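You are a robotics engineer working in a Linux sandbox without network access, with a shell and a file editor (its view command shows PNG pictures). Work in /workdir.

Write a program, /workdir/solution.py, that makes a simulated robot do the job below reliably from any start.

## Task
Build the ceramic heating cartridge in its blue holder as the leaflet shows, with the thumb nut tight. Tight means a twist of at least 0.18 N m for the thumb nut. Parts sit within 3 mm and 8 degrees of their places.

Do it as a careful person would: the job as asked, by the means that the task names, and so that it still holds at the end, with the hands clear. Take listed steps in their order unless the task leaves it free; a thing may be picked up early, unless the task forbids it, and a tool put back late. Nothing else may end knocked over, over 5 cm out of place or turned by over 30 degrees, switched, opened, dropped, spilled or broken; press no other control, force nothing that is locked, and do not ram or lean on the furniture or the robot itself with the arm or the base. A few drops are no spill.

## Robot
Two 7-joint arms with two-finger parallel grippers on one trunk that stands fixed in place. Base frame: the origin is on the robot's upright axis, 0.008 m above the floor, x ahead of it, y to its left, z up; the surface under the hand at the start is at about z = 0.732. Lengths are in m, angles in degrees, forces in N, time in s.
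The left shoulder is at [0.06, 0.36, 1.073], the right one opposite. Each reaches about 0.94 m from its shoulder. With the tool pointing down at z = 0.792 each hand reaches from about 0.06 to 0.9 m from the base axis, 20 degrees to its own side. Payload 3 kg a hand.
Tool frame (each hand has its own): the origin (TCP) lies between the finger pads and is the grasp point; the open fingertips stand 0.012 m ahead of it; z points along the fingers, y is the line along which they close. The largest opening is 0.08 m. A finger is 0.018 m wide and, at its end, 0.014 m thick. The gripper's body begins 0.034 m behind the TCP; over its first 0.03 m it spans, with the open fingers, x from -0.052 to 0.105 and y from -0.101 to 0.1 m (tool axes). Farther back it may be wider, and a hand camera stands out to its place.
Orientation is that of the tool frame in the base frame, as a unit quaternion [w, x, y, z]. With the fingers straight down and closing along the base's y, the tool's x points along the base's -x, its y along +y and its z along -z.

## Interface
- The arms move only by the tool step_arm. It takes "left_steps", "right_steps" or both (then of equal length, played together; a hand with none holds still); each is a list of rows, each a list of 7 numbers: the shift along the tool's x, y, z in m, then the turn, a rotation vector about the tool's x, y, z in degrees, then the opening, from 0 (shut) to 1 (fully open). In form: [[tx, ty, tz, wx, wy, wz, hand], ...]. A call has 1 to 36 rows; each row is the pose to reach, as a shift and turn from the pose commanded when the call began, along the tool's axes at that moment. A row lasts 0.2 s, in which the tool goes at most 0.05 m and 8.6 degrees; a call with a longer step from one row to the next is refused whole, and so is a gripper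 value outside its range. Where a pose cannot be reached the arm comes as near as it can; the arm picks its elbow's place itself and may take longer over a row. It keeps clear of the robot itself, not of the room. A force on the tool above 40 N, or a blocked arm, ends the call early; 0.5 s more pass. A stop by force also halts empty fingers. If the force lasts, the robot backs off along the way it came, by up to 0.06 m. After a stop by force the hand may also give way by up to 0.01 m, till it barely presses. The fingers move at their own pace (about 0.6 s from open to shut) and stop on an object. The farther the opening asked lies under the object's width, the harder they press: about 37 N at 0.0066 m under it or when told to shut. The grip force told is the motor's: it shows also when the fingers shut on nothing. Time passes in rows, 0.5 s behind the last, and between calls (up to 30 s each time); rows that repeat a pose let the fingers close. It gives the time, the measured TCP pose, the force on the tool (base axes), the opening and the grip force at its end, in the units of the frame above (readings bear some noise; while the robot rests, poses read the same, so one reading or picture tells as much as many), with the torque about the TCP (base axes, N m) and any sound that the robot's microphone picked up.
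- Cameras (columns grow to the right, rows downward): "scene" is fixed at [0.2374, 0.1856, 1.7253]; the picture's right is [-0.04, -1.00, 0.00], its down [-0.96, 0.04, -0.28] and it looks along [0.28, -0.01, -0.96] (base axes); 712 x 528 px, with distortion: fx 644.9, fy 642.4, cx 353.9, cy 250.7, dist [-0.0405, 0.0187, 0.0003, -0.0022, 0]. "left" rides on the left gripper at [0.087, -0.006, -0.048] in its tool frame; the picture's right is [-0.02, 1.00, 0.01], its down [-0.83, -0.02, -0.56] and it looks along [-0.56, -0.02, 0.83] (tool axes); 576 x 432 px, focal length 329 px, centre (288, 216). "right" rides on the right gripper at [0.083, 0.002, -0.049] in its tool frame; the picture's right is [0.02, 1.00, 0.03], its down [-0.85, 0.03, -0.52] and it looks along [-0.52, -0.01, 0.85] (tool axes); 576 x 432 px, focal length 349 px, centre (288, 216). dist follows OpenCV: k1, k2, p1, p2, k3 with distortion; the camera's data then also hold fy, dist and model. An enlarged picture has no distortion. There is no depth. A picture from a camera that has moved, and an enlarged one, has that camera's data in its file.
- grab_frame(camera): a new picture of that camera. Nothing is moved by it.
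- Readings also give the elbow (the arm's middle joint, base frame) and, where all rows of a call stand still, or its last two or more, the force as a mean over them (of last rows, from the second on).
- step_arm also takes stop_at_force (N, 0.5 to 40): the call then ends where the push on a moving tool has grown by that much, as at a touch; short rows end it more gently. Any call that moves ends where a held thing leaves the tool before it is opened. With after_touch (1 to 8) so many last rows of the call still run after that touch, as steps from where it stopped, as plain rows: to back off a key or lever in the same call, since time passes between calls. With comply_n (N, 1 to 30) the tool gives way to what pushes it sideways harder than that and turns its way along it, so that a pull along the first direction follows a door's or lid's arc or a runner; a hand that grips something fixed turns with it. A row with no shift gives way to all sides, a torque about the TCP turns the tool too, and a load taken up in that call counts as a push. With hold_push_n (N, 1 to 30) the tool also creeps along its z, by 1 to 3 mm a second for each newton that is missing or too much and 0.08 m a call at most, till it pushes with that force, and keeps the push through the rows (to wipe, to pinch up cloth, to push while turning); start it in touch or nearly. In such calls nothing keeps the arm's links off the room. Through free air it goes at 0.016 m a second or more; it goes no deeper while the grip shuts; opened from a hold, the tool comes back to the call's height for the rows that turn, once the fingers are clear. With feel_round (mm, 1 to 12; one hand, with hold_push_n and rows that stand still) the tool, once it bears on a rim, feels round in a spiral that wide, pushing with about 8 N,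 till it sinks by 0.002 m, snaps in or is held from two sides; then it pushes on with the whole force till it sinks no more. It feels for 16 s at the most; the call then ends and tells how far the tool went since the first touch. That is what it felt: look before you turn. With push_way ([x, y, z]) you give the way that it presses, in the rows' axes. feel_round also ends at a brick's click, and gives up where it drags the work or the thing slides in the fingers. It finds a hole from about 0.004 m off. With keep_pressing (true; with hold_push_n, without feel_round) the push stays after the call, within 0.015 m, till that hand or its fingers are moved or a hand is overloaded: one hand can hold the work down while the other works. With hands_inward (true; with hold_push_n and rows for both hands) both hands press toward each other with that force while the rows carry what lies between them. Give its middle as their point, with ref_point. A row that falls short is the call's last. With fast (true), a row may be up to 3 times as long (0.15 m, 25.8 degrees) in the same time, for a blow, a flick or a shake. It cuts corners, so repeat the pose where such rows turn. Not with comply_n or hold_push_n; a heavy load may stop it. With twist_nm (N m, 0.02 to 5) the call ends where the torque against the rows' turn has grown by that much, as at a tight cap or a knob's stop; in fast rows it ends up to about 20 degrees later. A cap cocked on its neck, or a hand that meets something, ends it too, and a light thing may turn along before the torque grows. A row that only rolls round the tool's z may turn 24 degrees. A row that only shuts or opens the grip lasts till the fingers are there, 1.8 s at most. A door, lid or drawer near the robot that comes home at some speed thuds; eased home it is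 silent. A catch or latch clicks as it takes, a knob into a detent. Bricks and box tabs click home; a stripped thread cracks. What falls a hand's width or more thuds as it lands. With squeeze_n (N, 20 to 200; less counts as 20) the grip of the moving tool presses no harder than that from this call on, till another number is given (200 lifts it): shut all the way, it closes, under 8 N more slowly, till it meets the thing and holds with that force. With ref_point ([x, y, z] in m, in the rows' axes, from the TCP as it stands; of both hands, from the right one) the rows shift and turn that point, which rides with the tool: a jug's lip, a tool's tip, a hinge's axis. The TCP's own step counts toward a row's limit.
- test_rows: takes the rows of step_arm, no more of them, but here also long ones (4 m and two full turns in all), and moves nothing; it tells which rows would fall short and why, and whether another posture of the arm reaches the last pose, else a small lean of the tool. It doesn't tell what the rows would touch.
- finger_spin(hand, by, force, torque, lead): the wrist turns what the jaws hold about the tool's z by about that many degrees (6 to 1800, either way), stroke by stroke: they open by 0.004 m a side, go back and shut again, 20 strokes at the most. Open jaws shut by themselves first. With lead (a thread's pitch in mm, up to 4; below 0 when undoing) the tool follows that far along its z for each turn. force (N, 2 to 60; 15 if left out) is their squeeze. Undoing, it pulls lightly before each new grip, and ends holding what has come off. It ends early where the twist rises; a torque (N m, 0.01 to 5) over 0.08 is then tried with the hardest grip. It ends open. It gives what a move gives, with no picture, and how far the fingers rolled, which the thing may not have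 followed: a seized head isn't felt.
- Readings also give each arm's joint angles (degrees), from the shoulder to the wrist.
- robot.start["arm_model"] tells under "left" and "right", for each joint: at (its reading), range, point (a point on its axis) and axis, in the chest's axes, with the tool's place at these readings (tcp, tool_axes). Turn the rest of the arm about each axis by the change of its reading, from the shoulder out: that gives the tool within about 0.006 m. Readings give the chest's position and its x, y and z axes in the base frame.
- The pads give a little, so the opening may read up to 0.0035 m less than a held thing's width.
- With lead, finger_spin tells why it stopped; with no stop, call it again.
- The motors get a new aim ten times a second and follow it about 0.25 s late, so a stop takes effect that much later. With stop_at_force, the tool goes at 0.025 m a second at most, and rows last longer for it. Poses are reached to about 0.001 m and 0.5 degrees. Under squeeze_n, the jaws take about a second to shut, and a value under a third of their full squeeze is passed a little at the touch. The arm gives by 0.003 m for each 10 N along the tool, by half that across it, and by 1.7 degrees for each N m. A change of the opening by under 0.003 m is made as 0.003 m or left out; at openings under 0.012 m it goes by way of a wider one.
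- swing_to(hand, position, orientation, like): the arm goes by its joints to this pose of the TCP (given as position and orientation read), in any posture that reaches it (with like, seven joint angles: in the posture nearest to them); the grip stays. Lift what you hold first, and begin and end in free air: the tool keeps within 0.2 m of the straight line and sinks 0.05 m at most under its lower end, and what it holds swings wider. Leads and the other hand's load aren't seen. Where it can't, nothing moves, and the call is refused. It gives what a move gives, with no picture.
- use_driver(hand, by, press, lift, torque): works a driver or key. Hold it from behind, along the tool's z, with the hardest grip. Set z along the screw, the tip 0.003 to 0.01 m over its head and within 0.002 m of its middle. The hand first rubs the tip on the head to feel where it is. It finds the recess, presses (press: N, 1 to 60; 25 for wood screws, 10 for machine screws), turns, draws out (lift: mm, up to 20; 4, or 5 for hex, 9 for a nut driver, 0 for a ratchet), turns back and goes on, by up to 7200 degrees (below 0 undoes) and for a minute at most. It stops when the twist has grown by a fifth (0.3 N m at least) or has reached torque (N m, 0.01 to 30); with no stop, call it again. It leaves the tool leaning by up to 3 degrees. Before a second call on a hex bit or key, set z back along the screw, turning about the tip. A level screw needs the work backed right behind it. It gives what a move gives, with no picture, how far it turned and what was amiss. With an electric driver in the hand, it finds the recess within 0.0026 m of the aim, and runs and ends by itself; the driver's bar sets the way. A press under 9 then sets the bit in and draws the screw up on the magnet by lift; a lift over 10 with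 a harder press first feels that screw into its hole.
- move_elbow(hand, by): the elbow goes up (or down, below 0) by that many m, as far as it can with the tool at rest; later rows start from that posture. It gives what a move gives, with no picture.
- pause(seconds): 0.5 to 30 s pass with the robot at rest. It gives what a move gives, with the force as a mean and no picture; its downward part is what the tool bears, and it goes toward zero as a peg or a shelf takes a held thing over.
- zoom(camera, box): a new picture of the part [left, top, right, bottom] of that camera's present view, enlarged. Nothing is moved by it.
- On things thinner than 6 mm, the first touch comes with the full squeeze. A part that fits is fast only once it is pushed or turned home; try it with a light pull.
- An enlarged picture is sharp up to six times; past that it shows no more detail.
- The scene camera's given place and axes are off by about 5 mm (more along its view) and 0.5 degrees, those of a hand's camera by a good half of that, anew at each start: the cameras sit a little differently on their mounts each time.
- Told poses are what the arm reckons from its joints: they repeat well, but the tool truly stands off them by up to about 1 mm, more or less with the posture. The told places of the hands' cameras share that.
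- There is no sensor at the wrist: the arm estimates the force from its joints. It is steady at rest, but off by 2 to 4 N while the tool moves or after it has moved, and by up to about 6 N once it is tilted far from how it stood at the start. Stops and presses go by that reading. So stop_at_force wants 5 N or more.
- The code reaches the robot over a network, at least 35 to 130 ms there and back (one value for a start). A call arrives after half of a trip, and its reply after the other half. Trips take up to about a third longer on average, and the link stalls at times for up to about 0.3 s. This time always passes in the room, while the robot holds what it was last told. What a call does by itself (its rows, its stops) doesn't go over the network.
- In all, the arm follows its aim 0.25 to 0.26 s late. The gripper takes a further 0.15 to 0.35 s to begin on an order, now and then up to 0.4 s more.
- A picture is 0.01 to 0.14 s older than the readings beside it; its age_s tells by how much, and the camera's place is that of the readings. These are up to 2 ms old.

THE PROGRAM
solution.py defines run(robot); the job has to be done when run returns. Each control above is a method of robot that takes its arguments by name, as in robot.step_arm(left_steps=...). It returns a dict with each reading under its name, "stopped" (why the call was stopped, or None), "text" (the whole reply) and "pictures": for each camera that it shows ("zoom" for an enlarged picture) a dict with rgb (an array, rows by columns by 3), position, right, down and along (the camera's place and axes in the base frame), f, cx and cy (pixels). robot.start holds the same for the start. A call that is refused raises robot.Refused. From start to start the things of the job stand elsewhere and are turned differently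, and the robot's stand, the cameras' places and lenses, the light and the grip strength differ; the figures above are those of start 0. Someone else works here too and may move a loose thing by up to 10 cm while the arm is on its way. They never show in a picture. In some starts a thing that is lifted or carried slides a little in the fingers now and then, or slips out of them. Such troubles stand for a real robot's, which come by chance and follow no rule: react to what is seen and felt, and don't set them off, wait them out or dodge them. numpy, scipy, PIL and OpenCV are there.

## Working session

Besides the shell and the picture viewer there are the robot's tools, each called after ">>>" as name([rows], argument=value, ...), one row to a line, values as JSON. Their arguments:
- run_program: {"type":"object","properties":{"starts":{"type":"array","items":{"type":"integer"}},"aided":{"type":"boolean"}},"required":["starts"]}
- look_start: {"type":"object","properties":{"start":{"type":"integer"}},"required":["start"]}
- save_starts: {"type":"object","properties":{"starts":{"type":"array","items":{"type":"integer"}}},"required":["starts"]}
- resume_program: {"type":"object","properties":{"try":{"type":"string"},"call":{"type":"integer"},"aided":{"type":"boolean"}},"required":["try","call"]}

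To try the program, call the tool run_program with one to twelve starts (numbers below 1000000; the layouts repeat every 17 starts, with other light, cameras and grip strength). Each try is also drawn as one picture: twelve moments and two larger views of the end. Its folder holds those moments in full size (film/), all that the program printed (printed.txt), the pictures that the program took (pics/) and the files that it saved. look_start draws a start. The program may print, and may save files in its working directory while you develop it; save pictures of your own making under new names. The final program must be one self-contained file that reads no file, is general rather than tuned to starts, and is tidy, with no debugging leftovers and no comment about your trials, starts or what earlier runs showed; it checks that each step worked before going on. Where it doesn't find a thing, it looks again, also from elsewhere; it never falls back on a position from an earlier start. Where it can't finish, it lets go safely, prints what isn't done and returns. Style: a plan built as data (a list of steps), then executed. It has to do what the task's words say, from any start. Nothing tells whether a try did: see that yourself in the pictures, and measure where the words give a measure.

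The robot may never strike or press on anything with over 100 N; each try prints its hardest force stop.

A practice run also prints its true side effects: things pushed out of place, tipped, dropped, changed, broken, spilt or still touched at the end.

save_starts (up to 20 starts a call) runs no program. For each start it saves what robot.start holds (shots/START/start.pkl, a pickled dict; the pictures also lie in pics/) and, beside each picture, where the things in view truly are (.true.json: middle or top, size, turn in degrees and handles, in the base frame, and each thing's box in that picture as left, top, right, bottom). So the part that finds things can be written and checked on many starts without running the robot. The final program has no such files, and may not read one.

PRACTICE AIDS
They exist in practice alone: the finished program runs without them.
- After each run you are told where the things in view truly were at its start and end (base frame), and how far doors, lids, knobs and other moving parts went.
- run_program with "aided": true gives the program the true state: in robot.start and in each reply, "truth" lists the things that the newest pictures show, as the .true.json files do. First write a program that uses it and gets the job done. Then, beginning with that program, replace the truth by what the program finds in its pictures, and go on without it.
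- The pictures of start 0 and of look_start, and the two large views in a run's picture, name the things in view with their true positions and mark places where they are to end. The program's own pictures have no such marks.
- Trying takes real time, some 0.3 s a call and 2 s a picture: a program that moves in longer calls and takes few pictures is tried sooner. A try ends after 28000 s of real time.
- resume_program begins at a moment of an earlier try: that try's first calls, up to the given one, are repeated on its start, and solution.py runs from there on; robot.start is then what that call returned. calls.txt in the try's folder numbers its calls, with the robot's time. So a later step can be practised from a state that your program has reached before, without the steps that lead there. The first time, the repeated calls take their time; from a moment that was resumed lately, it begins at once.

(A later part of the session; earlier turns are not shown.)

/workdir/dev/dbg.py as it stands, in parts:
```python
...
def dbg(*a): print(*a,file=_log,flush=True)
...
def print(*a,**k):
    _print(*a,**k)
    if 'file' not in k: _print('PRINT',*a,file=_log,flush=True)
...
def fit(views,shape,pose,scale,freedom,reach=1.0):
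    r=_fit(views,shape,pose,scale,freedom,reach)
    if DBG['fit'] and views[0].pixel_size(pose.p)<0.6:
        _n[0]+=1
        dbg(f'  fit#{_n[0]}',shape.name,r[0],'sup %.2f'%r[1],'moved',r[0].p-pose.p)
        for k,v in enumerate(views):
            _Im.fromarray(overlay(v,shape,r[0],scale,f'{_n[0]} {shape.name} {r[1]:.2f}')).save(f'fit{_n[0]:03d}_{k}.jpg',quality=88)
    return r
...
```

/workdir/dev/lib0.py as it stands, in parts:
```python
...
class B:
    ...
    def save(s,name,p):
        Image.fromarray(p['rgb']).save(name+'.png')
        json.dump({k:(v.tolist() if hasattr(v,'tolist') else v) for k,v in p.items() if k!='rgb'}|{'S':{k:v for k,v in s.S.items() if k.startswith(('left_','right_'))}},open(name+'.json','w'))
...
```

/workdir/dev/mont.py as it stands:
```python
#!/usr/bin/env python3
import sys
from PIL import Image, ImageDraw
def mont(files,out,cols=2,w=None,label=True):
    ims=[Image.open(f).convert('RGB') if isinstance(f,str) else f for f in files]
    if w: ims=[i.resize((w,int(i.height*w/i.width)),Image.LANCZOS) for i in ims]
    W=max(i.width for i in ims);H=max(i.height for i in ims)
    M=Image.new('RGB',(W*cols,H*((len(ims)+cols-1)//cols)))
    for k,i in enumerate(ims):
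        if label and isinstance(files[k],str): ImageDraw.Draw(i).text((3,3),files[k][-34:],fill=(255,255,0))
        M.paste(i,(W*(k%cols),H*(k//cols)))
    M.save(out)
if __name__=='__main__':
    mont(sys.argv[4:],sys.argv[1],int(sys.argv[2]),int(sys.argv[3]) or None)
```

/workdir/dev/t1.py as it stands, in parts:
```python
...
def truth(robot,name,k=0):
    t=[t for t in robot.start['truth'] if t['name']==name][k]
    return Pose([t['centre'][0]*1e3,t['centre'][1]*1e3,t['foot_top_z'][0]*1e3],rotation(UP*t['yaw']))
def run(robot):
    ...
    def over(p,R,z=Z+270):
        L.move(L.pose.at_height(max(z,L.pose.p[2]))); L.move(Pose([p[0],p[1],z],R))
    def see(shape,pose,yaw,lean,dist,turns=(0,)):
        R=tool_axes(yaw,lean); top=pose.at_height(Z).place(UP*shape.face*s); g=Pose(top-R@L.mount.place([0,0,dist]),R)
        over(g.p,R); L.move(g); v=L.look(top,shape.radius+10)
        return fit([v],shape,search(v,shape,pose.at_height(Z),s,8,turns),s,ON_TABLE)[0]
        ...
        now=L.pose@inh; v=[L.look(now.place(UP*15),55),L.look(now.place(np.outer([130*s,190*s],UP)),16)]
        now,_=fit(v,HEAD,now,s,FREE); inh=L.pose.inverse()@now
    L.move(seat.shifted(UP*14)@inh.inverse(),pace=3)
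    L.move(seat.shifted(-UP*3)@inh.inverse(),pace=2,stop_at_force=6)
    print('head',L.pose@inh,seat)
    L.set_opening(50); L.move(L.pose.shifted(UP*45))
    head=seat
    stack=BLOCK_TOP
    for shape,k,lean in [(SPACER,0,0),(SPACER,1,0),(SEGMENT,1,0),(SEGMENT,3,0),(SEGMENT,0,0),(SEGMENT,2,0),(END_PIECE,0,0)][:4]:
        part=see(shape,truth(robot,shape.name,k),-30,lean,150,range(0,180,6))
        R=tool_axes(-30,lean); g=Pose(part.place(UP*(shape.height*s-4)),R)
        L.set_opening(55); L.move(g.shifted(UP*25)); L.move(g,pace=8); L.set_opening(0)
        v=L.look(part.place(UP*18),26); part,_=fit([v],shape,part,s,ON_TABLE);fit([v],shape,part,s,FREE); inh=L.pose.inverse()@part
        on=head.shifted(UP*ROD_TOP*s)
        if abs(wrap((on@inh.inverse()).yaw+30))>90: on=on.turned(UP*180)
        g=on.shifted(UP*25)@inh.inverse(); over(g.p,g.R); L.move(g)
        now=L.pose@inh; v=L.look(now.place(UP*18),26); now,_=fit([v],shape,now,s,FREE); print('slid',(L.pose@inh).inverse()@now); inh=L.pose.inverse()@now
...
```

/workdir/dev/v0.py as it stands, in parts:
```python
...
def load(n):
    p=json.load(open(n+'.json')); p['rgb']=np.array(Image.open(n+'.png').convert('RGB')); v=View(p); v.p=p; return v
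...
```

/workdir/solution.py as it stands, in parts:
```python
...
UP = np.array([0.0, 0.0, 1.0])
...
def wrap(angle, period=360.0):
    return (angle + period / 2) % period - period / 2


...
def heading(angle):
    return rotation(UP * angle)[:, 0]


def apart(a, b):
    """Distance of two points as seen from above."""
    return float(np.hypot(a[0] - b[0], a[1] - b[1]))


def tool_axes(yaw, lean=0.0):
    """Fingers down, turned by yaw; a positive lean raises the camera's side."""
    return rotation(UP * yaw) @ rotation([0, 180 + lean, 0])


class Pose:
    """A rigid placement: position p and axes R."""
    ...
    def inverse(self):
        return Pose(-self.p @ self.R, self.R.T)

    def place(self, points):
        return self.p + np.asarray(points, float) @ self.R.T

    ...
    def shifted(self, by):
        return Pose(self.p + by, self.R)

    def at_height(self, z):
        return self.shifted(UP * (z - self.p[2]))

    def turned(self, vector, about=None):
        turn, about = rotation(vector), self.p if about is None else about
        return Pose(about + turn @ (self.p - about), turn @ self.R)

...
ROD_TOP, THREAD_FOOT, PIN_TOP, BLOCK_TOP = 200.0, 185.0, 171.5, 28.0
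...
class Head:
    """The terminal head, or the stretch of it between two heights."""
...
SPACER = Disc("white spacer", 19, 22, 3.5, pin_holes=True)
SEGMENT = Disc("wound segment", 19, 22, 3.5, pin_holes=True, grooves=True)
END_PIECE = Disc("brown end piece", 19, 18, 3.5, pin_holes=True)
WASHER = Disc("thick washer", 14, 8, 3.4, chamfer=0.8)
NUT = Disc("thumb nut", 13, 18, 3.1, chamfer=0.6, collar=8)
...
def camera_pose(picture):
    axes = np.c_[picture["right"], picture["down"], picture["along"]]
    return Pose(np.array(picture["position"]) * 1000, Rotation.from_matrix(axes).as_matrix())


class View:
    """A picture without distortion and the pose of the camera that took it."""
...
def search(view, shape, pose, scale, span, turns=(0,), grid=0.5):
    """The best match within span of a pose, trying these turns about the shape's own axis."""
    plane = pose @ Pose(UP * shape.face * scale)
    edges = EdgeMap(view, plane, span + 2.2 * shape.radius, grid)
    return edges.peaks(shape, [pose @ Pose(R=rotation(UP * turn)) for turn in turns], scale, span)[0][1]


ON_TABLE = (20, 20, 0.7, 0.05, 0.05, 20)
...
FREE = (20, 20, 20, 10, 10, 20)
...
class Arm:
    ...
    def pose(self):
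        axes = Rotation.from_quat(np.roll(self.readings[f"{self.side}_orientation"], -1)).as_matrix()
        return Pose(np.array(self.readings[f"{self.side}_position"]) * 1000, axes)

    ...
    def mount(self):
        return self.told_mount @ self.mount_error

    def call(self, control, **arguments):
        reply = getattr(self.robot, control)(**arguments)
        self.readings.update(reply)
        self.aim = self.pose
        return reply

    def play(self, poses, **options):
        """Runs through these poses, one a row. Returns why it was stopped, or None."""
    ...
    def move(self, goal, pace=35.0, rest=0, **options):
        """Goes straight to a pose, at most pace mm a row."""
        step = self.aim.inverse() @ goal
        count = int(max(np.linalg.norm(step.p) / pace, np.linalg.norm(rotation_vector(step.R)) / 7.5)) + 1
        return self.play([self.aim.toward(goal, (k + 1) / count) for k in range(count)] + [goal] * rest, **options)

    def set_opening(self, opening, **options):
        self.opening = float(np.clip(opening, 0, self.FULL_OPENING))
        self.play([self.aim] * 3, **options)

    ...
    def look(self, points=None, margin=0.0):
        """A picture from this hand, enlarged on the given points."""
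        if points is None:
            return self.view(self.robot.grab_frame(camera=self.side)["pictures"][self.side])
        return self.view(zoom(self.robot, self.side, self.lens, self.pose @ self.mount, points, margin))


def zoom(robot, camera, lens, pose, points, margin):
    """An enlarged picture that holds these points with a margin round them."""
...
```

View /tmp/a.png

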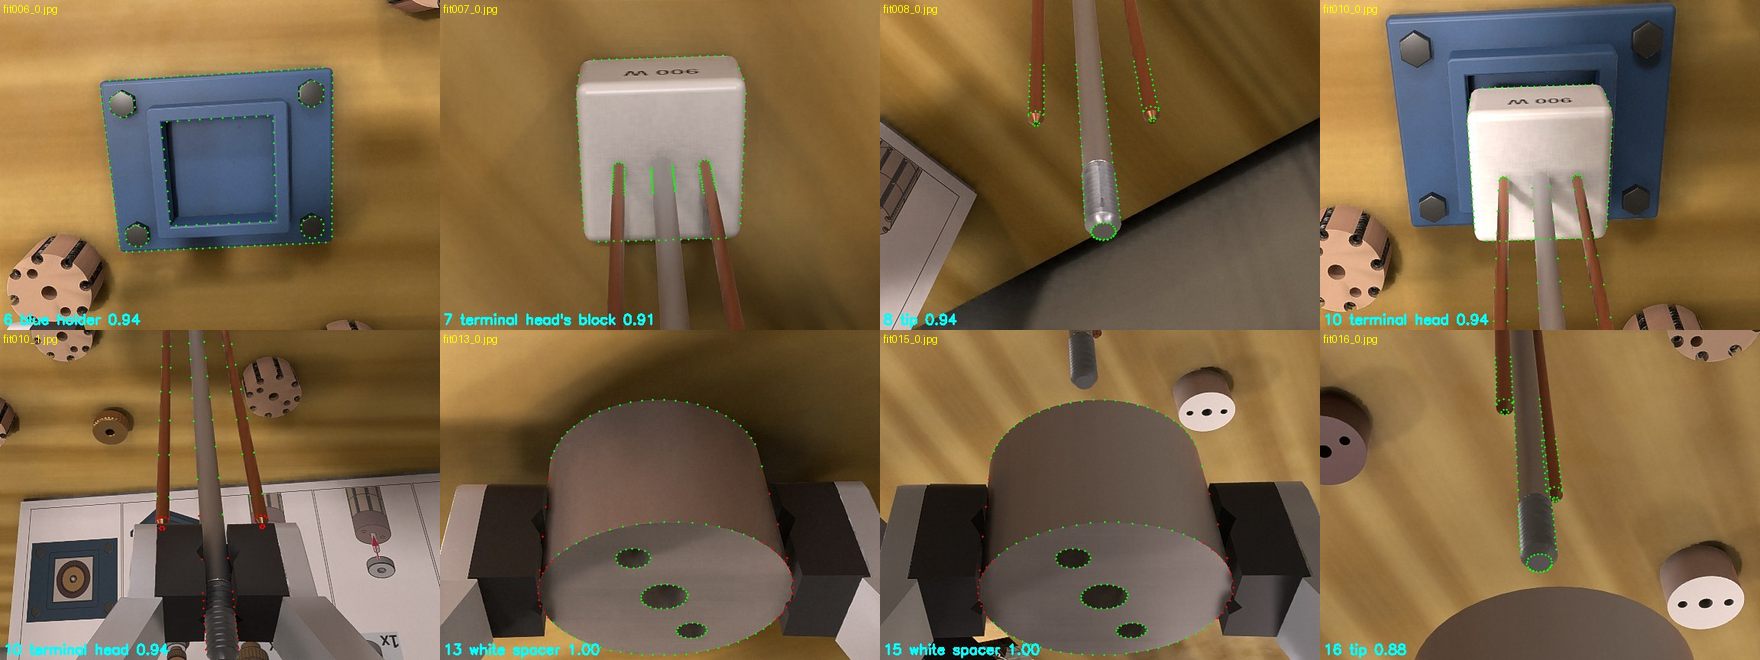

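```bash
cd /workdir; python3 - <<'EOF'
s=open('dev/t1.py').read()
i=s.index("    for shape,k,lean in")
s=s[:i]+'''    for shape,k,lean in [(SPACER,0,45),(SPACER,1,45),(SEGMENT,1,0),(SEGMENT,3,0),(SEGMENT,0,0),(SEGMENT,2,0),(END_PIECE,0,0),(WASHER,0,0),(NUT,0,0)]:
        T=truth(robot,shape.name,k)
        yaw={(SPACER,0):84,(SPACER,1):75,(SEGMENT,0):-150,(SEGMENT,2):-140,(NUT,0):-100}.get((shape,k),-30)
        if shape is WASHER: lean=-20
        if (shape,k)==(SEGMENT,2): yaw,lean=-200,-20
        part=see(shape,T,yaw,lean,150,range(0,180,6) if shape.pin_holes else (0,))
        R=tool_axes(yaw,lean); g=Pose(part.place(UP*max(shape.height*s-4,15.5 if lean else 13.5)),R).shifted(-heading(yaw)*3*(lean>30))
        L.set_opening(55); L.move(g.shifted(UP*25)); L.move(g,pace=8); L.set_opening(0)
        v=L.look(part.place(UP*15),26); part,_=fit([v],shape,part,s,ON_TABLE);fit([v],shape,part,s,FREE); inh=L.pose.inverse()@part
        on=head.shifted(UP*ROD_TOP*s)
        if abs(wrap((on@inh.inverse()).yaw+30))>90: on=on.turned(UP*180)
        g=on.shifted(UP*25)@inh.inverse()
        if lean>30: g=g.shifted(heading(g.yaw)*-45)
        over(g.p,g.R); L.move(g)
        now=L.pose@inh; v=L.look(now.place(UP*15),26); now,_=fit([v],shape,now,s,FREE if shape.pin_holes else ON_TABLE); print('slid',(L.pose@inh).inverse()@now); inh=L.pose.inverse()@now
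        v=[L.look(head.place(np.outer([155*s,200*s],UP)),16)]
        TIP=Head('tip',max(150,stack+1),ROD_TOP,ROD_TOP,20)
        head,_=fit(v,TIP,search(v[0],TIP,head,s,3,grid=.25),s,(20,20,.5,.05,.05,.5))
        on=head.shifted(UP*ROD_TOP*s)
        if abs(wrap((on@inh.inverse()).yaw-L.pose.yaw))>90: on=on.turned(UP*180)
        for h in(12,6,2): L.move(on.shifted(UP*h)@inh.inverse(),pace=10); dbg('err',on.inverse()@L.pose@inh)
        deep=min(98 if lean>30 else 46,(ROD_TOP-stack)*s+2)
        for h in(-6,-deep):
            st=L.move(on.shifted(UP*h)@inh.inverse(),pace=2 if h==-6 else 4,stop_at_force=6); dbg('err',on.inverse()@L.pose@inh)
            if st: break
        if shape is SPACER or shape is NUT:
            R2=tool_axes(80,50); Rr.move(Pose(head.p+UP*190-R2@Rr.mount.place([0,0,330]),R2)) if 0 else 0
            v=View(*(lambda p:(p,camera_pose(p)))(zoom(robot,'scene',robot.start['pictures']['scene'],camera_pose(robot.start['pictures']['scene']),head.p+UP*170,110)))
            _Im.fromarray(v.rgb).save(f'side{int(stack)}.jpg'); _Im.fromarray(L.look().rgb).save(f'in{int(stack)}.jpg')
        if shape is NUT:
            for i in range(6):
                r=L.call('finger_spin',hand='left',by=1440,lead=1.0,torque=0.25)
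                _Im.fromarray(L.look(head.p+UP*195,25).rgb).save(f'nut{i}.jpg')
                print([(t['name'],t['centre'],t['yaw'],t['tilt']) for t in robot.grab_frame(camera='left')['truth'] if t['name'][0]=='t'])
                if r['stopped']: break
        L.set_opening(55); L.call('pause',seconds=1); L.move(L.pose.at_height(Z+250),pace=10)
        stack+=shape.height
        print([(t['name'],t['centre'],t['yaw'],t['tilt']) for t in robot.grab_frame(camera='left')['truth'] if apart(np.array(t['centre'])*1e3,head.p)<20][-1:])
'''
s=s.replace("L.move(L.pose.at_height(max(z,L.pose.p[2]))); L.move(Pose([p[0],p[1],z],R))","""L.move(L.pose.at_height(max(z,L.pose.p[2]))); a=L.pose; b=Pose([p[0],p[1],z],R); ya,yb=wrap(a.yaw+60)-60,wrap(b.yaw+60)-60
        n=int(max(np.hypot(ya-yb,a.lean-b.lean)/7,np.linalg.norm(a.p-b.p)/35))+1
        L.play([Pose(a.p+(b.p-a.p)*t,tool_axes(ya+(yb-ya)*t,a.lean+(b.lean-a.lean)*t)) for t in np.arange(1,n+1)/n])""")
open('dev/t2.py','w').write(s)
EOF
cat src/[0-4]*.py dev/dbg.py dev/t2.py > solution.py; python3 - <<'EOF'
import pickle,glob
for f in sorted(glob.glob('/workdir/shots/*/start.pkl'),key=lambda f:int(f.split('/')[-2])):
    d=pickle.load(open(f,'rb')); p=d['pictures']['scene']['position']
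    if p[2]<1.5: print(f.split('/')[-2],p,end='; ')
EOF
```

```text
10 [ 0.191  -0.5947  1.2066]; 11 [ 0.4398 -0.4683  1.3585]; 18 [ 0.4025 -0.5046  1.2296]; 27 [ 0.299  -0.5897  1.2769]; 
```

>>> run_program(starts=[0], aided=true)

```text
start 0: the program ran to its end; ended at 472 s after 257 calls; force stops 0; side effects: cart spacer1 broken; picture: runs/008_start0/film.png
truly, at the start (base frame, m): terminal head middle [0.581, 0.374, 0.832], turned 145.0 degrees; white spacer middle [0.455, 0.036, 0.743], turned -6.0 degrees; white spacer middle [0.549, -0.019, 0.743], turned -20.0 degrees; wound segment middle [0.642, 0.276, 0.743], turned -119.0 degrees; wound segment middle [0.456, 0.297, 0.743], turned -61.0 degrees; wound segment middle [0.594, 0.135, 0.743], turned -146.0 degrees; wound segment middle [0.675, 0.063, 0.743], turned 99.0 degrees; brown end piece middle [0.417, 0.139, 0.741], turned 7.0 degrees; thick washer middle [0.763, -0.013, 0.736], turned 139.0 degrees; thumb nut middle [0.679, 0.159, 0.741], turned 83.0 degrees
truly, at the end (base frame, m): terminal head middle [0.539, 0.214, 0.841], turned 90.0 degrees; white spacer middle [0.13, -0.111, 0.065], turned -118.0 degrees; wound segment middle [0.539, 0.214, 0.823], turned -89.0 degrees; wound segment middle [0.539, 0.213, 0.779], turned -89.0 degrees; wound segment middle [0.647, 0.097, 0.743], turned -134.0 degrees; wound segment middle [0.54, 0.213, 0.801], turned 91.0 degrees; brown end piece middle [0.539, 0.213, 0.844], turned 91.0 degrees; thick washer middle [0.539, 0.213, 0.917], turned 94.0 degrees; thumb nut middle [0.539, 0.214, 0.936], turned -169.0 degrees; cartridge leaflet middle [0.852, 0.296, 0.868], turned -84.0 degrees; round cover middle [0.694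, -0.411, 0.898], turned -88.0 degrees
calib [-2.2119, -0.7599, 0.1455, -0.0135, -0.0074, -0.0763, 1.0072] [454.7   35.6  754.04] [0.04 0.03 0.1 ]
head <[538.8  214.03 739.87] yaw 92.2 z [ 0. -0.  1.]> <[539.12 213.43 739.08] yaw 92.2 z [0. 0. 1.]>
slid <[-0.11  0.08 -0.57] yaw -0.2 z [-0.  0.  1.]>
[('terminal head', [0.538, 0.214, 0.841], 92.0, 0)]
slid <[0.1  0.12 0.56] yaw 0.2 z [ 0.01 -0.    1.  ]>
[('terminal head', [0.539, 0.213, 0.841], 92.0, 0)]
slid <[ 0.3   0.05 -0.53] yaw 0.1 z [0. 0. 1.]>
[('wound segment', [0.539, 0.212, 0.779], -88.0, 0)]
slid <[-0.08 -0.32 -0.03] yaw -0.2 z [ 0. -0.  1.]>
[('wound segment', [0.539, 0.212, 0.801], 92.0, 0)]
slid <[-0.21  0.22 -0.52] yaw 0.1 z [-0.    0.01  1.  ]>
[('wound segment', [0.539, 0.213, 0.801], 92.0, 0)]
slid <[0. 0. 0.] yaw 0.0 z [-0.  0.  1.]>
[('wound segment', [0.539, 0.213, 0.801], 92.0, 0)]
slid <[-0.37  0.19  0.53] yaw -0.1 z [ 0. -0.  1.]>
[('brown end piece', [0.538, 0.213, 0.844], 92.0, 0)]
slid <[0.79 0.28 0.  ] yaw -0.7 z [-0.  0.  1.]>
[('thick washer', [0.539, 0.213, 0.917], 93.0, 0)]
slid <[-0.1  0.3 -0. ] yaw -3.7 z [0. 0. 1.]>
[('terminal head', [0.539, 0.213, 0.841], 91.0, 0), ('thick washer', [0.54, 0.214, 0.917], 93.0, 0), ('thumb nut', [0.539, 0.213, 0.94], 163.0, 0)]
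[('terminal head', [0.539, 0.214, 0.841], 90.0, 0), ('thick washer', [0.539, 0.214, 0.917], 92.0, 2), ('thumb nut', [0.539, 0.214, 0.937], -17.0, 0)]
[('terminal head', [0.539, 0.214, 0.841], 90.0, 0), ('thick washer', [0.539, 0.213, 0.917], 94.0, 0), ('thumb nut', [0.539, 0.214, 0.936], -169.0, 0)]
[('thumb nut', [0.539, 0.214, 0.936], -169.0, 0)]
```

```bash
cd /workdir/runs/008_start0; sed -n 48,84p log.txt | cut -c1-230 | sed 's/left step_arm//'; echo ...; grep -E "thud|heard|stopped|short|spin" log.txt | sed 's/left step_arm//'| cut -c1-520; ../../dev/mont.py /tmp/a.png 4 440 fit012_0.jpg fit013_0.jpg fit015_0.jpg fit016_0.jpg side28.jpg in28.jpg in50.jpg nut0.jpg
```

```text
  fit#14 white spacer <[454.93  35.59 732.06] yaw -5.7 z [-0. -0.  1.]> sup 0.99 moved [0.08 0.01 0.03]
#50 t=63.0  n=8  p=[ 454.9   32.1 1002.3] yaw 84.0 lean 44.9 w=37.6 F=[-1.  -1.  -0.4] q=[-28  -8  58 140  72  50  62]  
#51 t=65.9  n=12  p=[ 491.8  211.1 1000.9] yaw 1.9 lean 45.2 w=37.6 F=[ 1.2 -0.8 -3.1] q=[-31  24  50 108   0  99  25]  
#52 t=66.7  n=1  p=[490.1 210.8 984.9] yaw 1.8 lean 45.2 w=37.6 F=[ 0.9 -1.1 -2.5] q=[-32  25  50 109  -1  96  25]  
  fit#15 white spacer <[493.6  211.14 965.75] yaw -88.0 z [0.   0.01 1.  ]> sup 0.98 moved [ 0.08  0.11 -0.57]
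PRINT slid <[-0.11  0.08 -0.57] yaw -0.2 z [-0.  0.  1.]>
  fit#16 tip <[539.97 210.96 739.08] yaw 92.2 z [0. 0. 1.]> sup 0.00 moved [0. 0. 0.]
#55 t=68.4  n=5  p=[535.6 210.6 971.4] yaw 2.3 lean 45.1 w=37.6 F=[ 0.4  0.1 -1.2] q=[-26  34  46  98  -6  99  28]  
err <[-0.24 -0.83 11.73] yaw 0.2 z [0. 0. 1.]>
#56 t=69.1  n=1  p=[537.  210.4 965.5] yaw 1.9 lean 44.9 w=37.6 F=[-0.9 -0.8 -1.6] q=[-26  35  46  99  -6  99  28]  
err <[0.1  0.61 5.83] yaw -0.2 z [-0. -0.  1.]>
#57 t=69.8  n=1  p=[536.8 210.5 962.4] yaw 1.8 lean 44.7 w=37.6 F=[0.3 0.2 0.3] q=[-26  35  46  99  -6  98  28]  
err <[-0.04  0.5   2.75] yaw -0.2 z [ 0.   -0.01  1.  ]>
#58 t=71.4  n=5 {'stop_at_force': 6} p=[536.8 210.8 959.6] yaw 1.8 lean 44.7 w=37.6 F=[-0.2  0.8 -0.1] q=[-26  35  46  99  -6  98  28] stopped in row 4 (left hand): the force on the tool changed by as much as was aske
err <[-0.34  0.51 -0.05] yaw -0.2 z [ 0.   -0.01  1.  ]>
#61 t=73.1  n=3  p=[536.8 210.8 959.7] yaw 1.8 lean 44.7 w=55.4 F=[-0.2  0.8 -0.1] q=[-26  35  46  99  -6  98  28]  ['heard: thud']
#62 t=74.6 left pause n=0 {'seconds': 1} p=[536.8 210.8 959.6] yaw 1.8 lean 44.7 w=55.4 F=[-0.2  0.9 -0.2] q=[-26  35  46  99  -6  98  28]  ['heard: thud']
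#63 t=75.8  n=3  p=[536.8 210.7 981.6] yaw 1.8 lean 44.7 w=55.4 F=[-0.2 -0.4 -0.7] q=[-26  33  46  98  -5 100  27]  
PRINT [('terminal head', [0.538, 0.214, 0.841], 92.0, 0)]
#65 t=76.8  n=1  p=[ 536.6  210.5 1002.5] yaw 1.8 lean 44.7 w=55.4 F=[-0.2 -1.2 -0.9] q=[-26  31  47  97  -4 103  27]  
#66 t=79.7  n=11  p=[ 554.1   37.3 1002.4] yaw 75.2 lean 45.5 w=55.4 F=[-1.1 -1.7 -0.4] q=[-25  17  51 121  44  50  69]  
#67 t=82.2  n=6  p=[554.   38.6 805. ] yaw 75.1 lean 45.1 w=55.4 F=[-0.5  0.5 -0.4] q=[-16  43  42 120  38  29  58]  
  fit#17 white spacer <[548.31 -18.44 731.89] yaw -19.6 z [0. 0. 1.]> sup 1.00 moved [ 0.08 -0.25  0.01]
#69 t=83.4  n=3  p=[554.   38.6 805. ] yaw 75.1 lean 45.1 w=55.4 F=[-0.5  0.6 -0.3] q=[-16  43  42 120  38  29  58]  
#70 t=85.1  n=2  p=[547.4 -20.2 774.1] yaw 75.0 lean 44.5 w=55.4 F=[ 0.2 -1.2 -0.5] q=[ -7  50  41 114  38  24  60]  
#71 t=87.2  n=4  p=[547.3 -22.3 750.3] yaw 74.7 lean 45.1 w=55.4 F=[-1.9 -0.3  0.5] q=[ -6  54  40 112  38  23  59]  
#72 t=89.3  n=3  p=[547.3 -22.3 750.2] yaw 74.9 lean 45.1 w=37.7 F=[-1.9 -0.2  0.8] q=[ -6  54  40 112  38  23  58]  
  fit#18 white spacer <[548.08 -18.52 731.88] yaw -19.5 z [ 0. -0.  1.]> sup 0.99 moved [-0.23 -0.08 -0.01]
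  fit#19 white spacer <[547.97 -18.46 731.94] yaw -19.3 z [ 0.01 -0.    1.  ]> sup 0.99 moved [-0.12  0.06  0.06]
#74 t=91.5  n=8  p=[ 547.9  -21.9 1002.7] yaw 74.9 lean 45.1 w=37.7 F=[ 0.2 -1.3 -1.2] q=[-16  20  49 118  42  45  75]  
#75 t=94.0  n=10  p=[ 490.7  205.1 1000.6] yaw 6.5 lean 45.0 w=37.7 F=[ 0.   0.7 -0.6] q=[-31  22  48 109   3  97  27]  
#76 t=94.8  n=1  p=[491.6 205.2 984.1] yaw 6.6 lean 45.0 w=37.7 F=[-0.6 -1.1 -1.1] q=[-30  24  47 110   2  95  27]  
  fit#20 white spacer <[495.56 205.7  966.34] yaw -87.6 z [-0. -0.  1.]> sup 0.98 moved [ 0.13 -0.09  0.56]
PRINT slid <[0.1  0.12 0.56] yaw 0.2 z [ 0.01 -0.    1.  ]>
  fit#21 tip <[540.8  208.74 739.08] yaw 92.2 z [0. 0. 1.]> sup 0.00 moved [0. 0. 0.]
#79 t=96.5  n=5  p=[537.  209.  969.7] yaw 6.6 lean 45.0 w=37.7 F=[ 0.4 -0.5 -2.7] q=[-25  32  44 100  -2  97  29]  
err <[-0.75  0.18 11.41] yaw 0.2 z [ 0. -0.  1.]>
...
#38 t=46.4  n=9 {'stop_at_force': 6} p=[538.9 213.4 928.4] yaw 1.8 lean -0.1 w=5.6 F=[-0.4  0.8  0.2] q=[-37   8  54 136 -10  40  26] stopped in row 9 (left hand): the force on the tool changed by as much as was asked; the commanded pose now lies on the row's line, as far along as the tool got ["stopped in row 9 (left hand): the force on the tool changed by as much as was asked; the commanded pose now lies on the row's line, as far along as the tool got"]
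#58 t=71.4  n=5 {'stop_at_force': 6} p=[536.8 210.8 959.6] yaw 1.8 lean 44.7 w=37.6 F=[-0.2  0.8 -0.1] q=[-26  35  46  99  -6  98  28] stopped in row 4 (left hand): the force on the tool changed by as much as was asked; the commanded pose now lies on the row's line, as far along as the tool got ["stopped in row 4 (left hand): the force on the tool changed by as much as was asked; the commanded pose now lies on the row's line, as far along as the tool got"]
#61 t=73.1  n=3  p=[536.8 210.8 959.7] yaw 1.8 lean 44.7 w=55.4 F=[-0.2  0.8 -0.1] q=[-26  35  46  99  -6  98  28]  ['heard: thud']
#62 t=74.6 left pause n=0 {'seconds': 1} p=[536.8 210.8 959.6] yaw 1.8 lean 44.7 w=55.4 F=[-0.2  0.9 -0.2] q=[-26  35  46  99  -6  98  28]  ['heard: thud']
#82 t=99.2  n=5 {'stop_at_force': 6} p=[536.9 207.9 959.5] yaw 6.3 lean 45.2 w=37.7 F=[ 0.3 -0.2 -1. ] q=[-25  34  43 100  -2  97  29] stopped in row 3 (left hand): the force on the tool changed by as much as was asked; the commanded pose now lies on the row's line, as far along as the tool got ["stopped in row 3 (left hand): the force on the tool changed by as much as was asked; the commanded pose now lies on the row's line, as far along as the tool got"]
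#85 t=100.8  n=3  p=[537.  209.  959.5] yaw 6.3 lean 45.2 w=54.7 F=[ 0.3 -0.1 -1. ] q=[-25  34  43 100  -2  97  29]  ['heard: thud']
#89 t=104.3  n=1  p=[ 536.9  208.9 1002. ] yaw 6.4 lean 45.2 w=54.7 F=[-0.3 -0.3 -1.7] q=[-25  30  44  98   0 101  29]  ['heard: crash']
#108 t=128.2  n=3  p=[539.  212.6 913.1] yaw -57.2 lean -0.2 w=55.4 F=[-1.3 -1.3 -0.6] q=[-33  10  49 137 -12  37 -32]  ['heard: thud']
#131 t=156.2  n=3  p=[539.4 212.2 913.1] yaw -37.0 lean -0.4 w=55.3 F=[ 0.9 -0.1  0.9] q=[-36  10  52 137 -13  37 -10]  ['heard: thud']
#175 t=211.6  n=4 {'stop_at_force': 6} p=[538.6 210.8 955.1] yaw -22.0 lean -19.7 w=0.0 F=[-0.7 -0.9 -1.3] q=[-62 -18  84 146  48  23 -40] stopped in row 4 (left hand): the force on the tool changed by as much as was asked; the commanded pose now lies on the row's line, as far along as the tool got ["stopped in row 4 (left hand): the force on the tool changed by as much as was asked; the commanded pose now lies on the row's line, as far along as the tool got"]
#243 t=291.4  n=4 {'stop_at_force': 6} p=[539.5 210.3 955.9] yaw -86.7 lean -0.1 w=24.7 F=[-1.  -0.2 -0.1] q=[-82 -12 100 134  17  45 -81] stopped in row 2 (left hand): the force on the tool changed by as much as was asked; the commanded pose now lies on the row's line, as far along as the tool got ["stopped in row 2 (left hand): the force on the tool changed by as much as was asked; the commanded pose now lies on the row's line, as far along as the tool got"]
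#246 t=354.7 left finger_spin n=0 {'hand': 'left', 'by': 1440, 'lead': 1.0, 'torque': 0.25} p=[540.  212.3 955.3] yaw 162.9 lean 0.1 w=38.4 F=[-0.4 -0.8 -1.2] q=[ -90   -6  108  135    8   43 -185]  ['fingers rolled: 1010.0', 'strokes: 7']
#249 t=418.0 left finger_spin n=0 {'hand': 'left', 'by': 1440, 'lead': 1.0, 'torque': 0.25} p=[539.7 213.4 953.3] yaw 162.9 lean 0.3 w=38.4 F=[ 0.5 -0.8  0.9] q=[ -93   -5  110  136    8   43 -186]  ['fingers rolled: 900.0', 'strokes: 6']
#252 t=467.5 left finger_spin n=0 {'hand': 'left', 'by': 1440, 'lead': 1.0, 'torque': 0.25} p=[539.9 214.3 952.3] yaw -135.0 lean -0.1 w=38.4 F=[ 1.2 -0.5  0.4] q=[ -84  -10  101  135   15   44 -129] the twist at the wrist rose to the torque asked for ['fingers rolled: 513.0', 'strokes: 5', 'stopped: the twist at the wrist rose to the torque asked for']
```

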